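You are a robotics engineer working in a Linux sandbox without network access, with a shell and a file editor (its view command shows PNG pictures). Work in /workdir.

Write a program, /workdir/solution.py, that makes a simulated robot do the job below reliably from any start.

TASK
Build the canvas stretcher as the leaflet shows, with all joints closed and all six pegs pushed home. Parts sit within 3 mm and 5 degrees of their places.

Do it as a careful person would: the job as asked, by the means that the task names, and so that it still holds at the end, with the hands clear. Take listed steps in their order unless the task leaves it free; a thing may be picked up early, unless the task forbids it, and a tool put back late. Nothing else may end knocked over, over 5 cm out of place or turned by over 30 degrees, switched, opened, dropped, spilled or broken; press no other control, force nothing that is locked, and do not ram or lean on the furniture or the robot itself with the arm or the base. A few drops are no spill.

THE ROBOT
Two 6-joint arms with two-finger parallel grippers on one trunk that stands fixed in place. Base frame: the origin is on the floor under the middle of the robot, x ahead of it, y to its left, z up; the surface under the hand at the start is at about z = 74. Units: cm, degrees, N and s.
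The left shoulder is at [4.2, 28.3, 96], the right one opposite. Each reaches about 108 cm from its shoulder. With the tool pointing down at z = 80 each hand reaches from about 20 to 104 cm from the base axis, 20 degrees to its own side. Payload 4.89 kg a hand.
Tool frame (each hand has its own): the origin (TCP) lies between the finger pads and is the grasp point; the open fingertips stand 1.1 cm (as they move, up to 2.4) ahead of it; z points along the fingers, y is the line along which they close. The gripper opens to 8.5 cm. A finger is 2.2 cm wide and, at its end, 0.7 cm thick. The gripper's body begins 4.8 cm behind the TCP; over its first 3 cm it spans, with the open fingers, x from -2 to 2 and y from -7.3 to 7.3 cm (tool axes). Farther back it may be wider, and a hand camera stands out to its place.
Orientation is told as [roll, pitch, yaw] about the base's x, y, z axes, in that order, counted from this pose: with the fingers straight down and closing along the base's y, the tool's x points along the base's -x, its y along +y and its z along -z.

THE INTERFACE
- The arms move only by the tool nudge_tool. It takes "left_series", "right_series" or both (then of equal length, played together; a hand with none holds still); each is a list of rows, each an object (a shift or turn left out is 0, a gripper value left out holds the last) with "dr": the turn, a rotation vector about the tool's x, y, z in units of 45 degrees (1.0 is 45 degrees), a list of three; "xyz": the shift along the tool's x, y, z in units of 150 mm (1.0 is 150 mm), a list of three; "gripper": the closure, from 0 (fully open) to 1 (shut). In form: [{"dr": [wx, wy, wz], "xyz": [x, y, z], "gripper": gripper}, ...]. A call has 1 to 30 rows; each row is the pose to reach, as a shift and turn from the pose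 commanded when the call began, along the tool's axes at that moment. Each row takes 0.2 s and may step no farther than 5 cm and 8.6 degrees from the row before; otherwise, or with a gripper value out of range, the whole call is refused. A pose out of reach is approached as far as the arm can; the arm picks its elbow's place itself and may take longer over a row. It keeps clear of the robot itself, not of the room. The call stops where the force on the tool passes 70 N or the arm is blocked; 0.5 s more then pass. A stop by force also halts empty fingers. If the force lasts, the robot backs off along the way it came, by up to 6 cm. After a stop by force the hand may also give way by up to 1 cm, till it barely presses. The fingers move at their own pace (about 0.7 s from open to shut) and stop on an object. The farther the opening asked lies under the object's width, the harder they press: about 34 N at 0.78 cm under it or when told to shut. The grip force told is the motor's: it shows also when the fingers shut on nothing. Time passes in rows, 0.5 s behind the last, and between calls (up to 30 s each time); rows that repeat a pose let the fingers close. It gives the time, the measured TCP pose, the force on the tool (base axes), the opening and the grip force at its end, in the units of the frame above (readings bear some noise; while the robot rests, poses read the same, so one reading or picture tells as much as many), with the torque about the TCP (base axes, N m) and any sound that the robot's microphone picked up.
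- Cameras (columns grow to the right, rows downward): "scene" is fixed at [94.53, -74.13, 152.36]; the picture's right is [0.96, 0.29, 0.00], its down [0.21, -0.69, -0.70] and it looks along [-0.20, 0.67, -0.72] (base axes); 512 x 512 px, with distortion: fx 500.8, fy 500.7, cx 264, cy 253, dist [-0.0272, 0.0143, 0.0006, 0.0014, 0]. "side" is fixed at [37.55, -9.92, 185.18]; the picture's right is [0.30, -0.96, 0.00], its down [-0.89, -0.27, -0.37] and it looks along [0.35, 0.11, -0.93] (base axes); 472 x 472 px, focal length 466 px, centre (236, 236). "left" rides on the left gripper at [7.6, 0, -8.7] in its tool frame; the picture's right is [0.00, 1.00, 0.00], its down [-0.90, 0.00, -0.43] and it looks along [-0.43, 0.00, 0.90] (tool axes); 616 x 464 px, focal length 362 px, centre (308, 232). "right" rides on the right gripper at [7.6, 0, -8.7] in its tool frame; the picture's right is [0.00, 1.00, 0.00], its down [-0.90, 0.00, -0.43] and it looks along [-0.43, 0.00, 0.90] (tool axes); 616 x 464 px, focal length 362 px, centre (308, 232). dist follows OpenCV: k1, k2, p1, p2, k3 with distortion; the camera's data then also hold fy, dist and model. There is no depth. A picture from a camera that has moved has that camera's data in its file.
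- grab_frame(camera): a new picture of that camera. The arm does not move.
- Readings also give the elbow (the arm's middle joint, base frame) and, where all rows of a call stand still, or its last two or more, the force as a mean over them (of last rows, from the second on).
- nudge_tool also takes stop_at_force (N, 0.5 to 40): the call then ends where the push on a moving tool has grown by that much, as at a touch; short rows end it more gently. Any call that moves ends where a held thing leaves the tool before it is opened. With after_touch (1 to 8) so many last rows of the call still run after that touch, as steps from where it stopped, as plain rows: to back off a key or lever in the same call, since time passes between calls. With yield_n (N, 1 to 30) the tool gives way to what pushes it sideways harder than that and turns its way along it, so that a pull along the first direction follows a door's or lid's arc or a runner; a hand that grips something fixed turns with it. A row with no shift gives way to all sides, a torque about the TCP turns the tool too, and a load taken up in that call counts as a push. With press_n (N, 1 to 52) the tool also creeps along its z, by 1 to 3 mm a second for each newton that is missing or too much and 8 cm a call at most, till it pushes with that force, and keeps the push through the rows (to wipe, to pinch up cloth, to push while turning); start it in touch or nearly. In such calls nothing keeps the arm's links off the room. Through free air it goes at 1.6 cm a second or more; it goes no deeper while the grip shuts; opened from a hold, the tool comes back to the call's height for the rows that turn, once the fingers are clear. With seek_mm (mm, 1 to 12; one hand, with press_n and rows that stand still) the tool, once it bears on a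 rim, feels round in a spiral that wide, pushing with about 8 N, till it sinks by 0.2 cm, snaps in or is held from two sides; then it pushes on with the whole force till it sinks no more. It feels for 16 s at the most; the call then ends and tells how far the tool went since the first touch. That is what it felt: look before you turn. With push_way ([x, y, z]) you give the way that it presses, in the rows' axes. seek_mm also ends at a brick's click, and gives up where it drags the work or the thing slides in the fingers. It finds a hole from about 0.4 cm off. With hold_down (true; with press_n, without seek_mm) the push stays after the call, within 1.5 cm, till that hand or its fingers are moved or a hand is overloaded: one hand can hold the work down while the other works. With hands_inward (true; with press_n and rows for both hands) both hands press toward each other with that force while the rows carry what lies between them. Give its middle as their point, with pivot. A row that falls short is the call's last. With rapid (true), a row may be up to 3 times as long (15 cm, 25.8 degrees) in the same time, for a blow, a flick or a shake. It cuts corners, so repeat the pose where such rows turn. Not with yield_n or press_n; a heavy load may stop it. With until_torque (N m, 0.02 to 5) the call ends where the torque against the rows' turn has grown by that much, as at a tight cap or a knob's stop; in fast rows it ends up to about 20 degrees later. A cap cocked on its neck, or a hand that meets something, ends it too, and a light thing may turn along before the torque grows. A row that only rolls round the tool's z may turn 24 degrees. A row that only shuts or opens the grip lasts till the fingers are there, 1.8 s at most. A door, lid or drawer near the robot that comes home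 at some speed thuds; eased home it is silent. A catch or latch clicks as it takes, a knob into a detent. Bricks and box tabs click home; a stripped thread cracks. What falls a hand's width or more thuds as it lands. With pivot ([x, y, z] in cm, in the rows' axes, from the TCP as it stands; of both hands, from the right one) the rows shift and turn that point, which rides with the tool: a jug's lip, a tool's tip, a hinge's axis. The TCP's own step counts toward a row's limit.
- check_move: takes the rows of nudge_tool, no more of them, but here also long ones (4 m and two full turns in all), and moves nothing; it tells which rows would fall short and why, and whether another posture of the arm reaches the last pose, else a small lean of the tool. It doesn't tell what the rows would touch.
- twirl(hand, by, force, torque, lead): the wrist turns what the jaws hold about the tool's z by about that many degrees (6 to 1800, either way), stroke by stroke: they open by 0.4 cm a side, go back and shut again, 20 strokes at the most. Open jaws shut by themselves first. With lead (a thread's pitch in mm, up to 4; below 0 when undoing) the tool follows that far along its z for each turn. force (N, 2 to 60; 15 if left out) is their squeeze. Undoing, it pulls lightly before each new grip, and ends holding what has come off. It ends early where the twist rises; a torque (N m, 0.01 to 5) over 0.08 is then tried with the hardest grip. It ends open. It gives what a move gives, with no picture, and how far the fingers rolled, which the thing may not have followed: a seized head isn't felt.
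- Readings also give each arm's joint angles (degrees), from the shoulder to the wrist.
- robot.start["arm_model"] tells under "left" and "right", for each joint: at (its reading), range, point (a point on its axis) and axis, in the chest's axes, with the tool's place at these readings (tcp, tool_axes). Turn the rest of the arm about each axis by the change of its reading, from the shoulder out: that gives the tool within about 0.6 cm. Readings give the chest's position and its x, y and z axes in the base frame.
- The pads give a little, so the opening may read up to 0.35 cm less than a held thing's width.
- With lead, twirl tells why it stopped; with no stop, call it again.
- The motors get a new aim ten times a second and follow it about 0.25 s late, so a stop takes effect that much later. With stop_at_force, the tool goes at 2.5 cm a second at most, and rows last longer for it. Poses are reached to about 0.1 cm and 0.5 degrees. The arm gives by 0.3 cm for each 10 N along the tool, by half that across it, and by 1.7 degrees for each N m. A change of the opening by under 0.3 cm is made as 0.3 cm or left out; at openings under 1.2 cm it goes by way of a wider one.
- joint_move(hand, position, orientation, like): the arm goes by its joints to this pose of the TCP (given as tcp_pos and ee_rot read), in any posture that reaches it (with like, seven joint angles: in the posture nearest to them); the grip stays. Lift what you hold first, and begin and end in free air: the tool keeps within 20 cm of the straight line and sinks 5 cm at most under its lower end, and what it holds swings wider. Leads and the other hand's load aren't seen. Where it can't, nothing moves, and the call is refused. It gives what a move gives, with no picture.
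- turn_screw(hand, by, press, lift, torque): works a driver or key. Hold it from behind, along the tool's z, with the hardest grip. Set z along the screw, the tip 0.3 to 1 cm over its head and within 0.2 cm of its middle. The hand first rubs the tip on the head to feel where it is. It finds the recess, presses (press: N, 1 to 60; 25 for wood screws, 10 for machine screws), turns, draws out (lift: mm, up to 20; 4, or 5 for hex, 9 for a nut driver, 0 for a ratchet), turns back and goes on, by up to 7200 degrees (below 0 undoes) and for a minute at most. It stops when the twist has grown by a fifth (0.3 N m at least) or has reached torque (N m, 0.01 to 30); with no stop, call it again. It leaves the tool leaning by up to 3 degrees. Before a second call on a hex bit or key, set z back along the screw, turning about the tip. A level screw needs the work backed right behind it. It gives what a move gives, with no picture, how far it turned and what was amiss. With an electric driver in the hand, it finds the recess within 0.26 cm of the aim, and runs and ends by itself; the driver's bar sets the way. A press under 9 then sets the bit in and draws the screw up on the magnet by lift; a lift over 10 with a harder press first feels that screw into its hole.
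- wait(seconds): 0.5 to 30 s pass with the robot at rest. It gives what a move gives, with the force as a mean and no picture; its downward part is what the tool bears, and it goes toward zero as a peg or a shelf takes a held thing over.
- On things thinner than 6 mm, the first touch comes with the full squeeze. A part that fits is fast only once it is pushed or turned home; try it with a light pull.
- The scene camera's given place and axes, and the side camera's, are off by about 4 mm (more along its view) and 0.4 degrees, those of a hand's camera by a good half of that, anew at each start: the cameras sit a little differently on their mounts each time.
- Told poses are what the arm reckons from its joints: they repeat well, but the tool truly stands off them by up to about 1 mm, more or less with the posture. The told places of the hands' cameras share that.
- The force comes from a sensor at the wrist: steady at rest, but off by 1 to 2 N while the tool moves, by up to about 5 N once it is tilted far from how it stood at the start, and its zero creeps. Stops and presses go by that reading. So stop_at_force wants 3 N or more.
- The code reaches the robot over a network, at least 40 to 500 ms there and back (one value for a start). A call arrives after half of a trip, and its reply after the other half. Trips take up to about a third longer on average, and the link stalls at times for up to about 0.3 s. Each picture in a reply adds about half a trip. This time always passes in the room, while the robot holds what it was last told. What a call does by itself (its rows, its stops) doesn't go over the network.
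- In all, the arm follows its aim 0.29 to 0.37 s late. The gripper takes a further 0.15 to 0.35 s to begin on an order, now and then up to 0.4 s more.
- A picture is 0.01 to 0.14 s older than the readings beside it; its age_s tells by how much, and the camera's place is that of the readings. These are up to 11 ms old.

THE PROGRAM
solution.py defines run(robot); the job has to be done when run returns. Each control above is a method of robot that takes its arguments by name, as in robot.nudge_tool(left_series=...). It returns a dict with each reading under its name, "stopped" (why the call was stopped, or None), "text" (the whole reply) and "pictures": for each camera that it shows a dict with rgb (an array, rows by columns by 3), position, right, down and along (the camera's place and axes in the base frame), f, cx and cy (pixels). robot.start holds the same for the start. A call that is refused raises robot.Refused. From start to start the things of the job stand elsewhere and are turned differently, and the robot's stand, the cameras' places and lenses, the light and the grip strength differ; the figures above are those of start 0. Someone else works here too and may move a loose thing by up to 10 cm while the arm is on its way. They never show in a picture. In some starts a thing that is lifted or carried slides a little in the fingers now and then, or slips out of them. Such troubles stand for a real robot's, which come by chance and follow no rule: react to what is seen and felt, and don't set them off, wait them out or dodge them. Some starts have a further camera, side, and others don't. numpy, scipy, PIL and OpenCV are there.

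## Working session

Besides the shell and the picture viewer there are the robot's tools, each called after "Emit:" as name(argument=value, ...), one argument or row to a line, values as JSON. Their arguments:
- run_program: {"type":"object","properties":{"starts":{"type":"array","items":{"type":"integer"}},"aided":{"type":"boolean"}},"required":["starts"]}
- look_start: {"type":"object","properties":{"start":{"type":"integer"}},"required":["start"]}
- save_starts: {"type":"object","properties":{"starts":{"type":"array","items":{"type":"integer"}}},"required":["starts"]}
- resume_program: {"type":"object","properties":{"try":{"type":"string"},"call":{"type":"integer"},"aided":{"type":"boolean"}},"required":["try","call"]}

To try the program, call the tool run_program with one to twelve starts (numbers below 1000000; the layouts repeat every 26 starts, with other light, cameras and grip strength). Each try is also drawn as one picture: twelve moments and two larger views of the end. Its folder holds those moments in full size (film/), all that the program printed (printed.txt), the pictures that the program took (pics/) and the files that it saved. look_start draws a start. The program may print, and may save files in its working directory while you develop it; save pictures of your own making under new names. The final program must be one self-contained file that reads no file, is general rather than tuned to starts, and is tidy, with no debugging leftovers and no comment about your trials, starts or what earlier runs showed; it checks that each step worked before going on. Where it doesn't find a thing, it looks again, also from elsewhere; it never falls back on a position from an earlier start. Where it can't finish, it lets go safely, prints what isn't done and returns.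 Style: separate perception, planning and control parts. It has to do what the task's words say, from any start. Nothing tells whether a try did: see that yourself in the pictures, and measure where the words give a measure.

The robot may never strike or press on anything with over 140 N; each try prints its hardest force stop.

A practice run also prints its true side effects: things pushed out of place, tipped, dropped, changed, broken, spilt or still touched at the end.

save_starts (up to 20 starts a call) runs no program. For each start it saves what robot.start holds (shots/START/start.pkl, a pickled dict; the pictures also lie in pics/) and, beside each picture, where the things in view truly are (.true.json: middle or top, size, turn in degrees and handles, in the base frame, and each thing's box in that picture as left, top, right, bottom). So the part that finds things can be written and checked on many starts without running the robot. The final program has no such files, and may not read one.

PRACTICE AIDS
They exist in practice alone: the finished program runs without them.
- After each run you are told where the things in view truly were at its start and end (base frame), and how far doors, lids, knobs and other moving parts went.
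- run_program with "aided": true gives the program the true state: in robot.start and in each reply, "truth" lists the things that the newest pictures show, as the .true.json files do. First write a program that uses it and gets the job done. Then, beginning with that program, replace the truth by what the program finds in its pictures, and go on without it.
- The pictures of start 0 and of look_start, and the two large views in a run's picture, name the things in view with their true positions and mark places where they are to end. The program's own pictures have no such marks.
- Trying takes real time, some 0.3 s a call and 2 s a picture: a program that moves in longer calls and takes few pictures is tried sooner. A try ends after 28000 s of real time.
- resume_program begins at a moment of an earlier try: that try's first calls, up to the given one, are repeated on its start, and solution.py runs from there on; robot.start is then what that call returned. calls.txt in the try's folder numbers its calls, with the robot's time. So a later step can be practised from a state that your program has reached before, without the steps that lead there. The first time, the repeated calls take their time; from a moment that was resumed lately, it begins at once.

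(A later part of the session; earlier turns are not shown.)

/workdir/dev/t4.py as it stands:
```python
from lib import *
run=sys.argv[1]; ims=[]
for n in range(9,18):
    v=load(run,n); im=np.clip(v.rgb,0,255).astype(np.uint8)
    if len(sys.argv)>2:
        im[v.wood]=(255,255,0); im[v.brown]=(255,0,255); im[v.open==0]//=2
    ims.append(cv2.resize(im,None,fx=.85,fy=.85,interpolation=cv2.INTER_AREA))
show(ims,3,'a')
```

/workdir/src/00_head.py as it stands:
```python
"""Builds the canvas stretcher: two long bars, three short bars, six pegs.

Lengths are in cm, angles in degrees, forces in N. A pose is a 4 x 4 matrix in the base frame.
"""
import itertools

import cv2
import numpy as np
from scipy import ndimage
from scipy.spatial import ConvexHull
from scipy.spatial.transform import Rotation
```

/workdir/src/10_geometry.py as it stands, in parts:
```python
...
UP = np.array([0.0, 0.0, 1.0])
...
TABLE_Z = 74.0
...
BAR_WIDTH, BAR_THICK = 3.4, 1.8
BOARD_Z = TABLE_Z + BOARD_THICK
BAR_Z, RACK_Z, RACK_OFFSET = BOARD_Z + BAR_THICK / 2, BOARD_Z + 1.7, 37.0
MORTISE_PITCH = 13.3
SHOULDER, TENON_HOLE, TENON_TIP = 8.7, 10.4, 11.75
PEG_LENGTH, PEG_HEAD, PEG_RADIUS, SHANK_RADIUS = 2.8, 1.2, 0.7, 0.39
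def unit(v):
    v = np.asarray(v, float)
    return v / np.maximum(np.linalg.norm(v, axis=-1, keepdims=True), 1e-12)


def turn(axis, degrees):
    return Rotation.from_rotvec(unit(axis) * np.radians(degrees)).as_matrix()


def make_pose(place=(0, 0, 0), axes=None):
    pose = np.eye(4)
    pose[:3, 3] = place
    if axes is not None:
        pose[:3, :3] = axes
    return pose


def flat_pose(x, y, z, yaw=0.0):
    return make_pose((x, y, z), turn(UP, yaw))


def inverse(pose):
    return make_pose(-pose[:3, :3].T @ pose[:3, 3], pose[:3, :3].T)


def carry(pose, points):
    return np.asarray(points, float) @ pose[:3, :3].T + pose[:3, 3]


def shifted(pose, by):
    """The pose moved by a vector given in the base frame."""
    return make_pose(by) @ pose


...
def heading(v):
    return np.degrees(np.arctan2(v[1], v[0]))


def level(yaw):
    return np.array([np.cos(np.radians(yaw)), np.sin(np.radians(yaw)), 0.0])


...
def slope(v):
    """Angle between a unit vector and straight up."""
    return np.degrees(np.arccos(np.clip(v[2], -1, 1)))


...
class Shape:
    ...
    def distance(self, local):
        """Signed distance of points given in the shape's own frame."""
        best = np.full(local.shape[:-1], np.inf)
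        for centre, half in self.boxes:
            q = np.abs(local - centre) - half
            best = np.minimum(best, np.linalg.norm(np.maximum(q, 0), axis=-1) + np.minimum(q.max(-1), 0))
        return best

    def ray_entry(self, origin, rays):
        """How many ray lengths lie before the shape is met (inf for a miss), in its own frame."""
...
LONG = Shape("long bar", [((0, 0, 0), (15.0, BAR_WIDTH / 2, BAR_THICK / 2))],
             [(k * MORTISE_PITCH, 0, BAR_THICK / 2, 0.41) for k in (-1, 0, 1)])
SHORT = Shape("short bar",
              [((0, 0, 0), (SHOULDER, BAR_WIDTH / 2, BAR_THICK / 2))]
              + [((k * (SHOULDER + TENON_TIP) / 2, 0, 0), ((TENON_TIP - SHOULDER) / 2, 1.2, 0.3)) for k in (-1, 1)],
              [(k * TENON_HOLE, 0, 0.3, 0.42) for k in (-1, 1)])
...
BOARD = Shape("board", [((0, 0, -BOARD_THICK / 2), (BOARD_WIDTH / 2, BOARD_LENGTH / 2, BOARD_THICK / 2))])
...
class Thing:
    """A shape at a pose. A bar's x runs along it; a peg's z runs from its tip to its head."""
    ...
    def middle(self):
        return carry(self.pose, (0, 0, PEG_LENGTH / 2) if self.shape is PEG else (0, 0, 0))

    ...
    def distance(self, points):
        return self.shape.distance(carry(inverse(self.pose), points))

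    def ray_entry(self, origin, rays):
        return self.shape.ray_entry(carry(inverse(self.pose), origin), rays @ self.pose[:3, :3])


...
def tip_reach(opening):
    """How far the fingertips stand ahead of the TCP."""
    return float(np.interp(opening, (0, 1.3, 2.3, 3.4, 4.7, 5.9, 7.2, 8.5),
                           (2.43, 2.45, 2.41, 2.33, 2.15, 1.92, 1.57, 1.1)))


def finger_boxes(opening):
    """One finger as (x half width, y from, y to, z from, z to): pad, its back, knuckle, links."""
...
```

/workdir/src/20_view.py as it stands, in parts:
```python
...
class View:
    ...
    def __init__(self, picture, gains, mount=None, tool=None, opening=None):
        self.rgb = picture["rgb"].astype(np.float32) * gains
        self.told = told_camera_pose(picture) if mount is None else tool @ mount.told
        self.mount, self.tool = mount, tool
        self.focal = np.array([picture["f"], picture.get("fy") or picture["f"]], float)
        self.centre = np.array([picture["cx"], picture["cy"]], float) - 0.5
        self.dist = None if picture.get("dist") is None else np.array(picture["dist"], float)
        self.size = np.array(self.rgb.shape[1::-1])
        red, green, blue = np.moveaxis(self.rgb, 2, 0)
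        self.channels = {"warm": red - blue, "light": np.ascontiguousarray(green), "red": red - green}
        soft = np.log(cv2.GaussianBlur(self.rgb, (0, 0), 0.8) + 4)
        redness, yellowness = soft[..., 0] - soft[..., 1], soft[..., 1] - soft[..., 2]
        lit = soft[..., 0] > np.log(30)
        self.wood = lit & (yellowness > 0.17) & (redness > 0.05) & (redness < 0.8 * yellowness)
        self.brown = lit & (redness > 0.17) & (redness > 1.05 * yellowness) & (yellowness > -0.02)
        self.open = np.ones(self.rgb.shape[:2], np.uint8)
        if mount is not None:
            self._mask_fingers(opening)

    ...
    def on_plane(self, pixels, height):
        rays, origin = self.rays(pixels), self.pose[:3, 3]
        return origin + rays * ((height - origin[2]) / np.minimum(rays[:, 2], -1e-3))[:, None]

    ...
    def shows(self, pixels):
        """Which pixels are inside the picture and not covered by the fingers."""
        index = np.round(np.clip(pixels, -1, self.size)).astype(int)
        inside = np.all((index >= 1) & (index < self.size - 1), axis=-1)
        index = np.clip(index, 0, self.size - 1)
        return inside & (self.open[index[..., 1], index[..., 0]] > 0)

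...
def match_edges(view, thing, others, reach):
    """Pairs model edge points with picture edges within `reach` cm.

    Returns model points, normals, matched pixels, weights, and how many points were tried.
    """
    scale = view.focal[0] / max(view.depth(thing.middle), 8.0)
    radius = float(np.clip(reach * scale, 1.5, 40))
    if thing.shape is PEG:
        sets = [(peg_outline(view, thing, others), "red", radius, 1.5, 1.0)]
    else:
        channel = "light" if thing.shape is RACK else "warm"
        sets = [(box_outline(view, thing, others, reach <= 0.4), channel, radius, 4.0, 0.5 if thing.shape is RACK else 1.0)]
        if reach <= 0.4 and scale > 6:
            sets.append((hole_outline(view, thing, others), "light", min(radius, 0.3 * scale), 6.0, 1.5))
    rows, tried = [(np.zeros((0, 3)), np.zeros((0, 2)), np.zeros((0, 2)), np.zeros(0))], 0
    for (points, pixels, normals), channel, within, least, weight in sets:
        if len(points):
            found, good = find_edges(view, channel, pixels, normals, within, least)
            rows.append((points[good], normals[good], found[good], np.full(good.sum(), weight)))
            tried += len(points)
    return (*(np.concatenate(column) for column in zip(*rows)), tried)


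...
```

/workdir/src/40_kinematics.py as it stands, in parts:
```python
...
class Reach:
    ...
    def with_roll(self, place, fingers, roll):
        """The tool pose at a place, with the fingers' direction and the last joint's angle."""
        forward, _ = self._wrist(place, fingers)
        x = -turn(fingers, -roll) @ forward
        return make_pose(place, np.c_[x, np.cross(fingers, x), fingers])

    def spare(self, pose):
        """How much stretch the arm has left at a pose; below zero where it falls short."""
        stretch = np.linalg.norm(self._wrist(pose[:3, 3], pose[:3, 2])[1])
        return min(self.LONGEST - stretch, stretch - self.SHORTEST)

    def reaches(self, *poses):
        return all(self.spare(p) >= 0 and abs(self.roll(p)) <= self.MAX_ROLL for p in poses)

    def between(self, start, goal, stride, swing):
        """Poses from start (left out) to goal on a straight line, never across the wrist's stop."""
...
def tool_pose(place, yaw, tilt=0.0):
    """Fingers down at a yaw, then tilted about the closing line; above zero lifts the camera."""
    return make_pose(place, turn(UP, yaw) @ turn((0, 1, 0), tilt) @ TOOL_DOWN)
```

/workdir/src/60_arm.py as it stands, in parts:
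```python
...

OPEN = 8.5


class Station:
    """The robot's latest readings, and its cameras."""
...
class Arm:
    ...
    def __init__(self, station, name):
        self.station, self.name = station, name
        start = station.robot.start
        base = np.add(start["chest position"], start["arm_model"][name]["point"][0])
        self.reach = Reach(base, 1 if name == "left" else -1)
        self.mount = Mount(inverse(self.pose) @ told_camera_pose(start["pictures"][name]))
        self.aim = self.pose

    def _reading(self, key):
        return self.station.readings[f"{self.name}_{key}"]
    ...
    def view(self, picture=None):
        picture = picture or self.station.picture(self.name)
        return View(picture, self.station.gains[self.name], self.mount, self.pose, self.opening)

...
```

View /workdir/view/a.png

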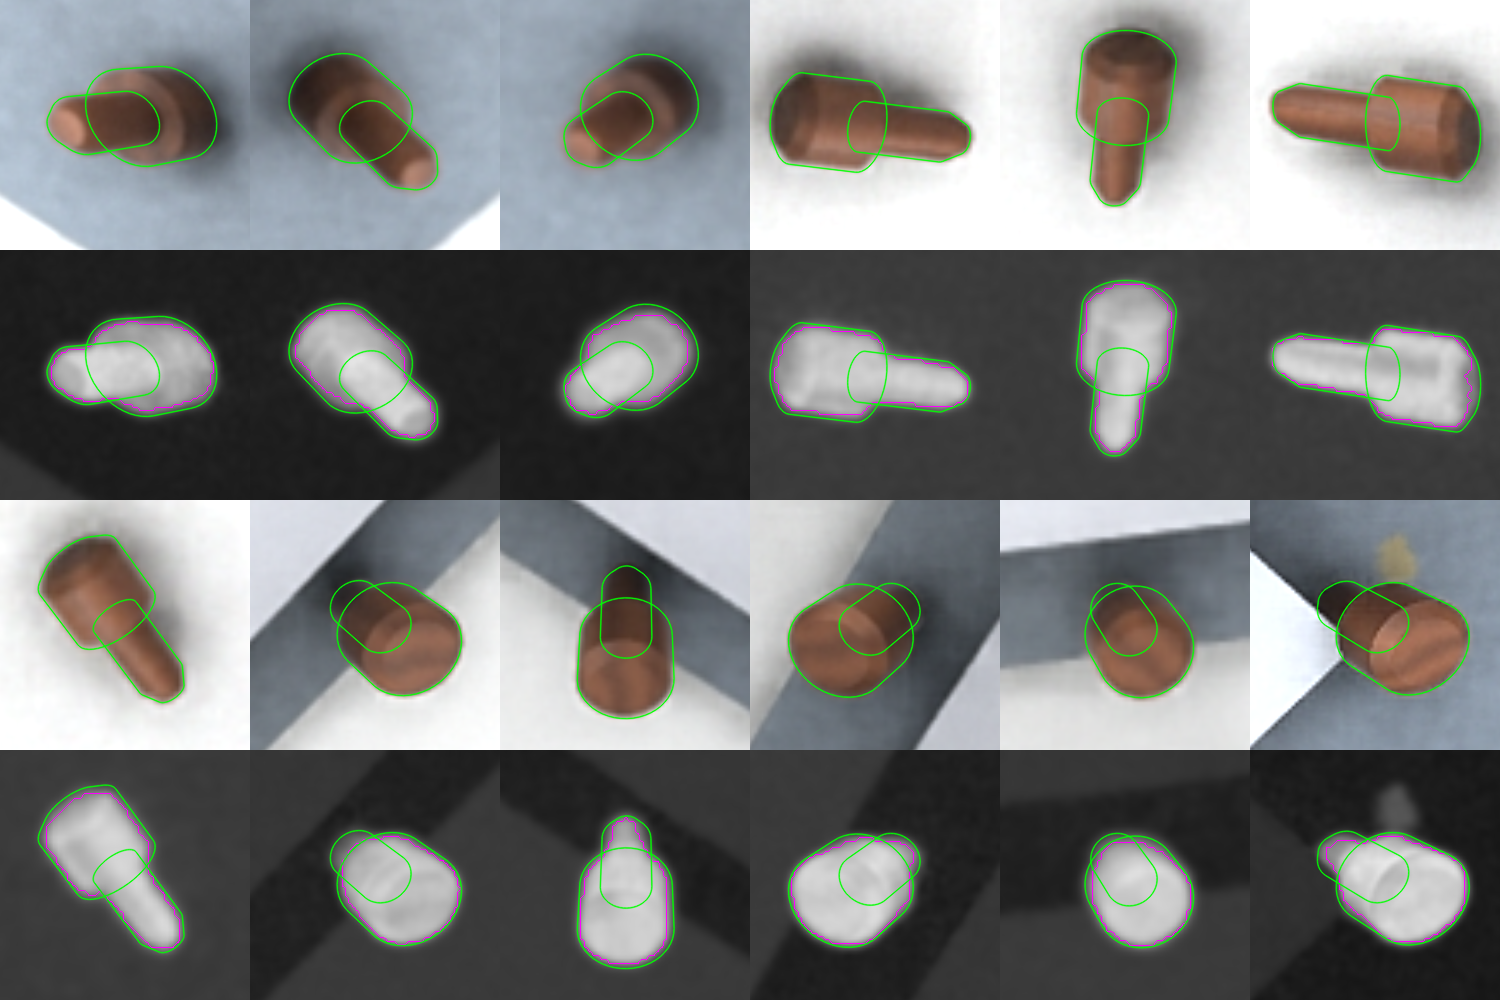

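```bash
cd /workdir; python3 - <<'E'
p='/workdir/src/20_view.py'; s=open(p).read()
old=s[s.index("        red, green, blue = np.moveaxis"):s.index("        self.open = np.ones")]
new='''        red, green, blue = np.moveaxis(self.rgb, 2, 0)
        soft = np.log(cv2.GaussianBlur(self.rgb, (0, 0), 0.7) + 4)
        redness, yellowness = soft[..., 0] - soft[..., 1], soft[..., 1] - soft[..., 2]
        ruddy = redness - 0.5 * np.maximum(yellowness, 0)
        self.channels = {"warm": red - blue, "light": np.ascontiguousarray(green), "ruddy": 100 * ruddy}
        self.wood = (soft[..., 0] > np.log(30)) & (yellowness > 0.17) & (redness > 0.05) & (redness < 0.8 * yellowness)
        self.brown = (soft[..., 0] > np.log(20)) & (ruddy > 0.09) & ~self.wood
'''
s=s.replace(old,new).replace('others), "red", radius, 1.5, 1.0)','others), "ruddy", radius, 1.5, 1.0)')
open(p,'w').write(s)
E
cd dev; python3 t6.py;  python3 t5.py 12 21 14 4 | grep peg; python3 t4.py 011_start21 m
```

```text
[{'name': 'stretcher peg', 'centre': [70.9, -9.9, 76.3], 'size': [1.4, 1.4, 2.8], 'yaw': 82.0, 'tilt': 0, 'foot_top_z': [74.9, 77.7], 'box': [105, 273, 124, 292]}, {'name': 'stretcher peg', 'centre': [74.9, -41.0, 76.3], 'size': [1.4, 1.4, 2.8], 'yaw': 151.0, 'tilt': 0, 'foot_top_z': [74.9, 77.7]}]
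21 [-0.027  0.076  0.017] [-0.004 -0.005 -1.   ] 0.9814814814814815 106
4 [-0.04  -0.036 -0.01 ] [-0.48   0.876  0.042] 0.9939759036144579 165
14 [ 0.057 -0.025  0.027] [-0.007  0.032  0.999] 0.924812030075188 123
19 [ 0.022  0.008 -0.011] [0.004 0.052 0.999] 0.7777777777777778 84
  peg 0.8 [ 73.865 -35.412  76.3  ] [0. 0. 1.] err [-0.04 -0.11  0.  ] 0
  peg 0.8 [ 70.045 -36.699  76.3  ] [0. 0. 1.] err [-0.05 -0.1   0.  ] 0
  peg 0.8 [ 93.545 -40.654  76.3  ] [0. 0. 1.] err [ 0.05 -0.15  0.  ] 0
  peg 0.76 [ 81.21  -57.698  74.7  ] [-0.174  0.985  0.   ] err [ 0.01 -0.1   0.  ] 90
  peg 0.75 [ 67.11  -26.293  75.4  ] [0. 0. 1.] err [-0.09 -0.09  0.  ] 0
  peg 0.7 [ 69.629 -49.241  76.3  ] [0. 0. 1.] err [-0.07 -0.14  0.  ] 0
  peg 0.83 [ 85.741 -14.89   76.3  ] [0. 0. 1.] err [-0.06  0.01  0.  ] 0
  peg 0.8 [ 72.262 -15.087  76.3  ] [0. 0. 1.] err [-0.14  0.01  0.  ] 0
  peg 0.8 [ 75.281 -17.725  76.3  ] [0. 0. 1.] err [-0.12 -0.03  0.  ] 0
  peg 0.78 [ 69.47  -20.048  76.3  ] [0. 0. 1.] err [-0.13 -0.05  0.  ] 0
  peg 0.74 [ 71.911 -41.711  76.3  ] [ 0.  0. -1.] err [-0.09  0.09  0.  ] 180
  peg 0.74 [ 70.373 -10.934  76.3  ] [0. 0. 1.] err [-0.13 -0.03  0.  ] 0
  peg 0.87 [ 94.034 -17.239  76.3  ] [0. 0. 1.] err [ 0.13 -0.04  0.  ] 0
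  peg 0.84 [ 80.591 -19.806  76.3  ] [0. 0. 1.] err [ 0.09 -0.11  0.  ] 0
  peg 0.83 [ 73.257 -29.641  76.3  ] [0. 0. 1.] err [ 0.06 -0.14  0.  ] 0
  peg 0.81 [ 87.575 -10.66   76.3  ] [ 0.  0. -1.] err [ 0.38 -0.46  0.  ] 0
  peg 0.8 [ 91.674 -37.698  76.3  ] [0. 0. 1.] err [ 0.17 -0.2   0.  ] 0
  peg 0.79 [ 83.696 -44.072  76.3  ] [0. 0. 1.] err [ 0.1  -0.07  0.  ] 0
  peg 0.84 [ 86.222 -29.238  76.3  ] [0. 0. 1.] err [ 0.02 -0.14  0.  ] 0
  peg 0.82 [ 95.955 -31.532  76.3  ] [0. 0. 1.] err [ 0.05 -0.13  0.  ] 0
  peg 0.8 [70.863 -9.922 76.3  ] [0. 0. 1.] err [-0.04 -0.02  0.  ] 0
  peg 0.78 [ 74.88  -41.091  76.3  ] [0. 0. 1.] err [-0.02 -0.09  0.  ] 0
  peg 0.75 [ 87.529 -48.944  74.7  ] [-0.5    0.866  0.   ] err [ 0.03 -0.04  0.  ] 90
  peg 0.71 [ 94.41  -51.391  74.7  ] [-0.174  0.985  0.   ] err [ 0.11 -0.09  0.  ] 90
```

View /workdir/view/a.png

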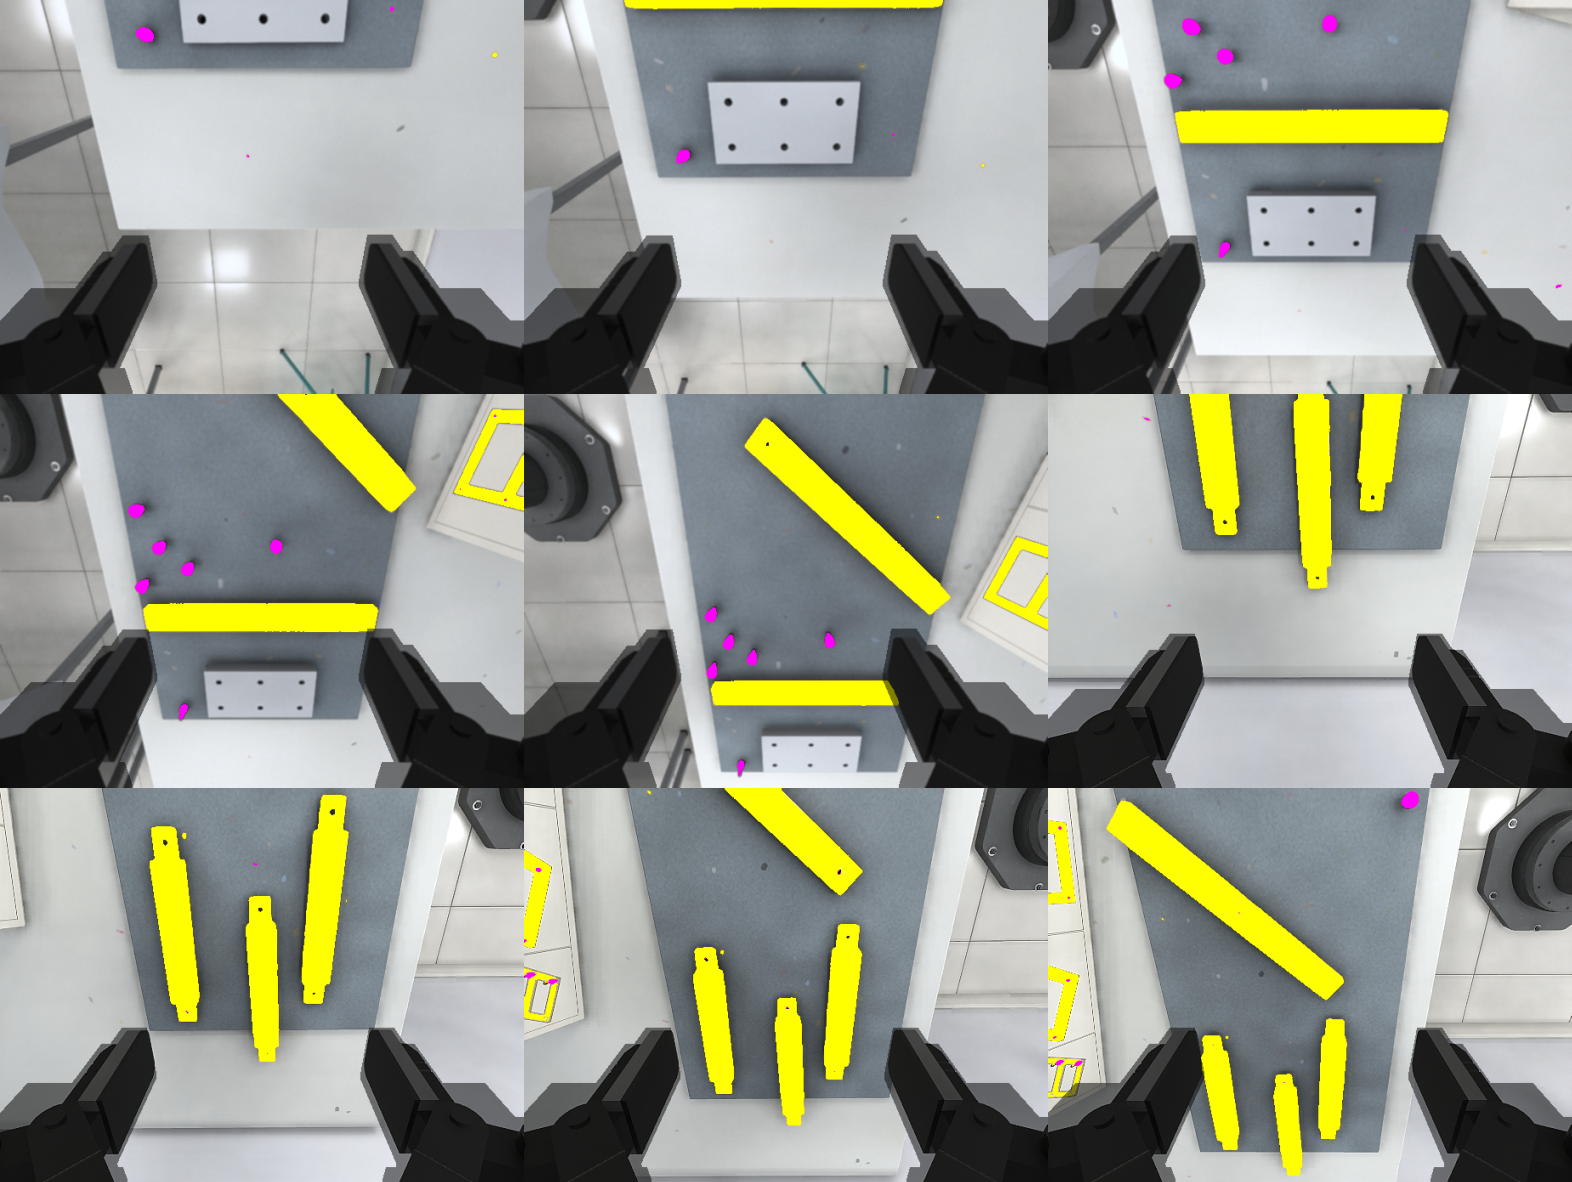

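```bash
cd /workdir; sed -i 's/^import itertools/import functools\nimport itertools\nfrom collections import namedtuple/' src/00_head.py
cat > src/30_scene.py <<'E'


# ======================================================================================
# Perception: what is known of the scene, and how far the work has come
# ======================================================================================

class Scene:
    """The things as last seen.

    The site is the frame at the middle of the rack's inner face: x runs along that face,
    y along the board. The stretcher is built there, with the rack as its backstop.
    """

    def __init__(self, rack):
        self.rack, self.bars, self.pegs = rack, [], []

    @property
    def site(self):
        return flat_pose(*self.rack.middle[:2], 0, heading(self.rack.pose[:3, 0])) @ flat_pose(0, 4.5, 0)

    @property
    def board(self):
        return Thing(BOARD, self.site @ flat_pose(0, RACK_OFFSET - 4.5, BOARD_Z))

    def on_site(self, points):
        return carry(inverse(self.site), points)

    def solids(self, *without):
        return [t for t in [self.rack] + self.bars if t not in without]

    def things(self, *without):
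        return [t for t in [self.rack] + self.bars + self.pegs if t not in without]

    def peg_in(self, hole):
        """The peg that stands in a hole, if any."""
        for peg in self.pegs:
            tip = peg.pose[:3, 3] - hole
            if np.hypot(tip[0], tip[1]) < 0.6 and -2.2 < tip[2] < -0.2 and slope(peg.pose[:3, 2]) < 15:
                return peg
        return None

    def agrees_with(self, view):
        """Whether the wood and peg colours in a view lie where the known things should be."""
        step = 4
        pixels = np.stack(np.meshgrid(*(np.arange(2, size - 2, step) for size in view.size)), -1)
        origin, rays = view.pose[:3, 3], view.rays(pixels)
        spots = self.on_site(view.on_plane(pixels, BAR_Z)).reshape(*pixels.shape[:2], 3)
        depth = view.depth(view.on_plane(pixels, BAR_Z)).reshape(pixels.shape[:2])
        watched = (view.shows(pixels) & (np.abs(spots[..., 0]) < 19) & (np.abs(spots[..., 1] - 32) < 50)
                   & (depth < 45))
        if not watched.any():
            return True
        area = (step * depth / view.focal[0]) ** 2
        slack = int(np.ceil(0.5 / np.sqrt(np.median(area[watched]))))
        things = self.things()
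        entries = np.array([thing.ray_entry(origin, rays) for thing in things]).reshape(-1, *depth.shape)
        front = np.where(np.isfinite(entries.min(0)), entries.argmin(0), -1)
        for mask, group, limit in ((view.wood, self.bars, 5.0), (view.brown, self.pegs, 0.6)):
            seen = mask[pixels[..., 1], pixels[..., 0]] & watched
            expected = np.isin(front, [things.index(thing) for thing in group])
            extra = seen & ~ndimage.binary_dilation(expected, np.ones((3, 3)), slack)
            lacking = watched & ~ndimage.binary_dilation(seen, np.ones((3, 3)), slack) & expected
            for wrong, most in ((extra, limit), (lacking, 2 * limit)):
                labels, count = ndimage.label(wrong)
                if count and ndimage.sum(area, labels, range(1, count + 1)).max() > most:
                    return False
        return True


def is_flat(bar):
    return abs(bar.middle[2] - BAR_Z) < 0.1 and slope(bar.pose[:3, 2]) < 2


def facing(bar, direction):
    """A bar's pose, turned end for end if need be so that its x has the sense of a direction."""
    return bar.pose if bar.pose[:3, 0] @ direction >= 0 else bar.pose @ flat_pose(0, 0, 0, 180)


class Progress:
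    """Which long bar is the first, which short bars are in it, and where the second one is.

    `frame` is the first long bar's pose with its y toward the short bars. A slot is -1, 0 or 1
    and counts the mortises along that frame's x.
    """

    def __init__(self, scene):
        self.scene = scene
        options = [(bar, bar.pose @ flat_pose(0, 0, 0, yaw)) for bar in scene.bars if bar.shape is LONG for yaw in (0, 180)]
        self.first, self.frame = min(options, key=lambda option: self._rank(*option))
        self.shorts = self._joined(self.first, self.frame)
        self.second = next(bar for bar, _ in options if bar is not self.first)
        self.loose_shorts = [bar for bar in scene.bars if bar.shape is SHORT and bar not in self.shorts.values()]

    def _joined(self, bar, frame):
        joined = {}
        for short in self.scene.bars if is_flat(bar) else ():
            if short.shape is SHORT and is_flat(short):
                pose = inverse(frame) @ facing(short, frame[:3, 1])
                x, y, _ = carry(pose, (-TENON_HOLE, 0, 0))
                slot = int(np.round(x / MORTISE_PITCH))
                if (abs(slot) <= 1 and abs(x - slot * MORTISE_PITCH) < 0.4 and -0.8 < y < 2.5
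                        and abs(heading(pose[:3, 0]) - 90) < 8):
                    joined[slot] = short
        return joined

    def _rank(self, bar, frame):
        pegs = sum(self.scene.peg_in(hole) is not None for hole in bar.holes)
        x, y, _ = self.scene.on_site(bar.middle)
        turned = 1 - frame[:3, 1] @ self.scene.site[:3, 1]
        return -len(self._joined(bar, frame)), pegs == 0, np.hypot(0.3 * x, y) + 4 * turned

    def slot_pose(self, slot, gap=0.0):
        """A short bar in a slot, its x toward the first long bar, its shoulder `gap` short of it."""
        return self.frame @ flat_pose(slot * MORTISE_PITCH, TENON_HOLE + gap, 0, -90)

    def gap(self, slot):
        return carry(inverse(self.frame), self.shorts[slot].middle)[1] - TENON_HOLE

    def tips(self):
        """Where the free tenon tips are, across and along, against their places in a true frame."""
        tips = [carry(inverse(self.frame) @ facing(self.shorts[slot], self.frame[:3, 1]), (TENON_TIP, 0, 0))
                for slot in (-1, 0, 1)]
        return np.array(tips)[:, :2] - [(slot * MORTISE_PITCH, TENON_HOLE + TENON_TIP) for slot in (-1, 0, 1)]

    def second_holes(self):
        """Where the second long bar's holes are, across and along, against a true frame's."""
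        holes = carry(inverse(self.frame) @ facing(self.second, self.frame[:3, 0]), LONG.holes[:, :3])
        return holes[:, :2] - [(slot * MORTISE_PITCH, 2 * TENON_HOLE) for slot in (-1, 0, 1)]

    def second_within(self, across, along):
        off = np.abs(self.second_holes()).max(0)
        return len(self.shorts) == 3 and is_flat(self.second) and off[0] < across and off[1] < along

    def peg_holes(self):
        """The six holes in the leaflet's order, each as (name, bar, place)."""
        return [((side, slot), bar, carry(facing(bar, self.frame[:3, 0]), LONG.holes[slot + 1, :3]))
                for side, bar in (("first", self.first), ("second", self.second)) for slot in (0, -1, 1)]
E
cat > src/50_planner.py <<'E'


# ======================================================================================
# Planning: grasps, places and viewpoints
# ======================================================================================

Grasp = namedtuple("Grasp", "cost tool held opening width")
Transfer = namedtuple("Transfer", "arm thing grasp goal")

OPEN = 8.5
BUILDING_ZONE = 31.5


@functools.lru_cache(maxsize=None)
def hand_points(opening):
    """Points on the fingers, the gripper's body and the camera, in the tool frame."""
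    boxes = [((-half, half), (side * y0, side * y1), (z0, z1), step) for side in (-1, 1)
             for (half, y0, y1, z0, z1), step in zip(finger_boxes(opening), (0.4, 0.55, 0.8, 0.8, 1.3, 1.3))]
    boxes += [((-3.5, 3.5), (-3.5, 3.5), (-20, -10), 1.8), ((-5.3, -3), (-2.5, 2.5), (-12, -8.3), 1.3),
              ((5, 8.4), (-2.5, 2.5), (-10.4, -8.0), 1.2), ((6, 9.8), (-2.5, 2.5), (-12.5, -10.2), 1.3)]
    points = []
    for *spans, step in boxes:
        grids = [np.linspace(a, b, int(np.ceil(abs(b - a) / step)) + 1) for a, b in spans]
        box = np.stack(np.meshgrid(*grids, indexing="ij"), -1)
        skin = np.ones(box.shape[:3], bool)
        skin[1:-1, 1:-1, 1:-1] = False
        points.append(box[skin])
    return np.concatenate(points)


def body_points(shape):
    return np.r_[shape.corners, shape.edges[::2, 0]]


def room(points, things, enough=3.0):
    """The least distance from the points to the things, counted up to `enough`."""
    for thing in things if len(points) else ():
        if np.linalg.norm(points - thing.middle, axis=1).min() < np.abs(thing.shape.corners).max() + 3 + enough:
            enough = min(enough, thing.distance(points).min())
    return enough


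def by_fingertips(point, axes, width, corner=0.0):
    """The tool pose that brings the fingertips' middle, or a place `corner` along their x, to a point."""
    return make_pose(point - axes @ (corner, 0, tip_reach(width)), axes)


def bar_grasps(bar, offsets, rolls=(0, -11, 11, -17, 17)):
    """Grasps across a bar. With a roll, the closing fingers tip the bar onto one edge."""
    for offset, yaw, tilt, roll, height, opening in itertools.product(
            offsets, (0, 180), (0, -15, 15, -30, 30), rolls, (0.25, 0.6), (5.4, 4.4)):
        if roll and tilt:
            continue
        edge = make_pose((0, -np.sign(roll) * BAR_WIDTH / 2, -BAR_THICK / 2))
        rolled = bar.pose @ edge @ make_pose(axes=turn((1, 0, 0), roll)) @ inverse(edge)
        tips = np.array([offset, 0, height - BAR_THICK / 2 + 1.1 * abs(np.sin(np.radians(tilt)))])
        grip = by_fingertips(tips, tool_pose((0, 0, 0), yaw, tilt)[:3, :3], BAR_WIDTH)
        cost = 0.3 * abs(offset - offsets[0]) + abs(tilt) / 15 + 0.5 * abs(roll) + 4 * height + 1.2 * (opening < 5)
        yield Grasp(cost, rolled @ grip, inverse(grip), opening, BAR_WIDTH)


def peg_grasp(peg, cost, point, axes, corner, width):
    tool = by_fingertips(point, axes, width, corner)
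    return [Grasp(cost + extra, tool, inverse(tool) @ peg.pose, width + margin, width)
            for margin, extra in ((1.6, 0.0), (0.8, 1.5))]


def head_grasps(peg):
    """Grasps of a peg's head from its top, with the fingers ending short of the shank."""
    for yaw, tilt in itertools.product(range(0, 360, 15), (0, -12, 12, -24, 24, -36, 36)):
        axes = peg.pose[:3, :3] @ tool_pose((0, 0, 0), yaw, tilt)[:3, :3]
        sunk = 1.1 * (1 - abs(tilt) / 45) * np.tan(np.radians(abs(tilt)))
        corner = np.sign(axes[:, 0] @ -peg.pose[:3, 2]) * (1.1 - sunk / np.sin(np.radians(abs(tilt)))) if tilt else 0.0
        point = carry(peg.pose, (0, 0, PEG_LENGTH - PEG_HEAD + 0.22 + sunk))
        yield from peg_grasp(peg, abs(tilt) / 10, point, axes, corner, 2 * PEG_RADIUS)


def raising_grasps(peg):
    """Slanted grasps of a lying peg's head, from which a quarter turn stands it upright."""
    along = heading(-peg.pose[:3, 2])
    for yaw, tilt, cost in ((along + 180, 50, 0.0), (along + 180, 45, 0.5), (along, -42, 1.0)):
        axes = tool_pose((0, 0, 0), yaw, tilt)[:3, :3]
        point = carry(peg.pose, (0, 0, PEG_LENGTH - 0.35)) - (PEG_RADIUS - 0.17) * UP
        yield from peg_grasp(peg, cost, point, axes, -1.1 * np.sign(axes[2, 0]), 2 * PEG_RADIUS)


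def lifting_grasps(peg):
    """Grasps from above of a lying peg, across its head or from end to end."""
    along = heading(peg.pose[:3, 2])
    for yaw, tilt, corner in itertools.product((0, 180, 90, -90), (0, -15, 15, -30, 30), (0, -0.65, 0.65)):
        endwise = yaw % 180 != 0
        axes = tool_pose((0, 0, 0), along + yaw, tilt)[:3, :3]
        point = peg.middle if endwise else carry(peg.pose, (0, 0, PEG_LENGTH - PEG_HEAD / 2))
        point = point + (0.17 - PEG_RADIUS + 1.1 * abs(axes[2, 0]) + corner * axes[2, 0]) * UP
        if point[2] < peg.middle[2] - 0.2:
            yield from peg_grasp(peg, abs(tilt) / 10 + abs(corner) + 3 * endwise, point, axes, corner,
                                 PEG_LENGTH if endwise else 2 * PEG_RADIUS)


def shank_grasps(peg):
    """Grasps from above of a peg that stands on its head."""
    for yaw, tilt in itertools.product(range(0, 360, 15), (0, -20, 20)):
        axes = tool_pose((0, 0, 0), yaw, tilt)[:3, :3]
        point = carry(peg.pose, (0, 0, 1.35 - 1.1 * abs(axes[2, 0])))
        yield from peg_grasp(peg, abs(tilt) / 10, point, axes, 0.0, 2 * SHANK_RADIUS)


def rising_way(tool):
    """The way straight up, kept between the finger pads."""
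    return unit(UP - tool[2, 1] * tool[:3, 1])


class Planner:
    """Chooses grasps, places and viewpoints that the arms reach without touching anything else."""

    def __init__(self, scene):
        self.scene = scene

    def trespass(self, points):
        """How far points reach into the space kept for the leaflet, or beyond the board's end."""
        x, y, z = self.scene.on_site(points).T
        leaflet = np.minimum(x - 20.0 - 0.45 * (z - TABLE_Z), np.minimum(y + 2, 104 - z))
        return max(0.0, leaflet.max(), y.max() - 88)

    def safe_height(self, *without):
        return 1.3 + max([RACK_Z + PEG_HEAD] + [carry(t.pose, t.shape.corners)[:, 2].max() for t in self.scene.things(*without)])

    def hand_cost(self, arm, tool, openings, *without):
        """What speaks against having the hand at a pose; inf where it cannot be there."""
        if not arm.reach.reaches(tool):
            return np.inf
        points = carry(tool, np.concatenate([hand_points(round(opening, 1)) for opening in openings]))
        low = points[points[:, 2] < TABLE_Z + 8]
        if len(low) and min(low[:, 2].min() - TABLE_Z, self.scene.board.distance(low).min()) < 0.1:
            return np.inf
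        free = room(low, self.scene.things(*without), 1.0)
        if free < 0.14:
            return np.inf
        return (4 * (1 - free) + 3 * self.trespass(points) + max(0.0, 1.5 - arm.reach.spare(tool))
                + max(0.0, abs(arm.reach.roll(tool)) - 140) / 30)

    def usable(self, arm, thing, grasps, most=40):
        """The grasps that an arm can take, the best first."""
        found = []
        for grasp in sorted(grasps, key=lambda g: g.cost):
            if len(found) >= most and grasp.cost > found[most - 1].cost:
                break
            cost = self.hand_cost(arm, grasp.tool, (grasp.opening, grasp.width), thing)
            if cost < np.inf and arm.reach.reaches(shifted(grasp.tool, 6 * UP)):
                cost += abs(arm.reach.roll(grasp.tool) - arm.reach.roll(arm.pose)) / 150
                found = sorted(found + [grasp._replace(cost=grasp.cost + cost)], key=lambda g: g.cost)
        return found

    def transfer(self, arm, thing, grasps, goals, sliding=False):
        """The best pair of a grasp and one of the (cost, pose) goals, or None."""
        best, lowest = None, np.inf
        grasps = self.usable(arm, thing, grasps, 120)
        for goal_cost, goal in sorted(goals, key=lambda goal: goal[0]):
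            for grasp in grasps:
                if goal_cost + grasp.cost >= lowest:
                    break
                tool = goal @ inverse(grasp.held)
                if not arm.reach.reaches(shifted(tool, 6 * UP)):
                    continue
                turning = abs(arm.reach.roll(tool) - arm.reach.roll(grasp.tool))
                cost = goal_cost + grasp.cost + turning / 100
                cost += self.hand_cost(arm, tool, (grasp.opening, grasp.width), thing)
                if sliding and cost < lowest:
                    way = arm.reach.between(grasp.tool, tool, 1.5, 10.0)
                    cost += max(self.hand_cost(arm, pose, (grasp.width,), thing) for pose in way)
                    cost += np.inf if turning > 120 else 0
                if cost < lowest:
                    best, lowest = Transfer(arm, thing, grasp, goal), cost
        return best

    def bar_places(self, bar, taker=None):
        """Free places for a bar as (cost, pose): where `taker` gets it, or out of the building zone."""
        places, others = [], self.scene.things(bar)
        for x, y, yaw in itertools.product(range(-12, 13, 3), range(8, 70, 2), (0, 45, 90, 135)):
            pose = self.scene.site @ flat_pose(x, y, BAR_Z, yaw)
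            across, along, _ = self.scene.on_site(carry(pose, bar.shape.corners)).T
            if across.max() > 17 or across.min() < -20 or along.max() > 78:
                continue
            if taker is None and along.min() < BUILDING_ZONE + 1:
                continue
            if taker is not None and taker.reach.spare(tool_pose(pose[:3, 3] + 8 * UP, 0)) < 1.5:
                continue
            free = room(carry(pose, body_points(bar.shape)), others)
            if free > 1.2:
                cost = 1.5 * (3 - free) + np.linalg.norm(pose[:3, 3] - bar.middle) / 20 + max(0.0, -across.min() - 15) / 3
                cost += y / 10 if taker is None else 0
                places += [(cost, pose), (cost, pose @ flat_pose(0, 0, 0, 180))]
        return places

    def peg_places(self, arm, peg):
        """Open places on the board as (cost, point), well within an arm's reach."""
        places, others = [], self.scene.things(peg)
        for x, y in itertools.product(range(-9, 10, 3), range(5, 68, 3)):
            point = carry(self.scene.site, (x, y, BOARD_Z))
            free = room(point[None] + UP, others, 6.0)
            if free > 2.8 and arm.reach.spare(tool_pose(point + 10 * UP, 0)) > 1:
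                places.append((6 - free + abs(x) / 6 + np.linalg.norm(point - peg.middle) / 25, point))
        return sorted(places, key=lambda place: place[0])[:25]

    def viewpoint(self, arm, point, distance, yaw, row=-8.0, avoid=None):
        """A tool pose whose camera sees a point `row` degrees below the picture's middle, or nearly so.

        With `avoid`, a camera place, the point is to be seen from quite another side.
        """
        options = []
        for turned, tilt, lower, farther in itertools.product(
                range(-180, 180, 30), (0, -15, 15, -30, 30), (0, 10), (0, 5)):
            tool = tool_pose((0, 0, 0), yaw + turned, tilt)
            angle = np.radians(row + lower)
            spot = carry(tool @ arm.mount.told, (distance + farther) * np.array([0, np.sin(angle), np.cos(angle)]))
            tool = shifted(tool, point - spot)
            cost = abs(turned) / 60 + abs(tilt) / 8 + lower / 5 + farther / 4
            if avoid is not None:
                apart = unit(carry(tool, arm.mount.told[:3, 3]) - point) @ unit(avoid - point)
                cost += max(0.0, 35 - np.degrees(np.arccos(np.clip(apart, -1, 1)))) / 2
            options.append((cost, tool))
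        best, lowest, floor = None, np.inf, self.safe_height()
        for cost, tool in sorted(options, key=lambda option: option[0]):
            if cost >= lowest:
                break
            points = carry(tool, hand_points(OPEN))
            if arm.reach.reaches(tool) and points[:, 2].min() > floor:
                cost += 3 * self.trespass(points)
                if cost < lowest:
                    best, lowest = tool, cost
        return best

    def resting_pose(self, arm):
        """A pose drawn back toward the shoulder, as far from the board's middle as the room allows."""
        poses = [arm.reach.with_roll(arm.reach.base + 44 * level(arm.first_heading + more) + 10 * UP, -UP, 0.0)
                 for more in arm.reach.side * np.arange(0, 26, 5)]
        roomy = [pose for pose in poses if -25 < self.scene.on_site(pose[:3, 3])[1] < 74]
        return (roomy or poses[:1])[-1]
E
python3 - <<'E'
p='/workdir/src/60_arm.py'; s=open(p).read()
s=s.replace("OPEN = 8.5\n\n\n","")
s=s.replace("        self.aim = self.pose\n\n    def _reading","        self.first_heading = heading(self.pose[:3, 3] - base)\n        self.aim = self.pose\n\n    def _reading")
open(p,'w').write(s)
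E
```

```text
(no output)
```

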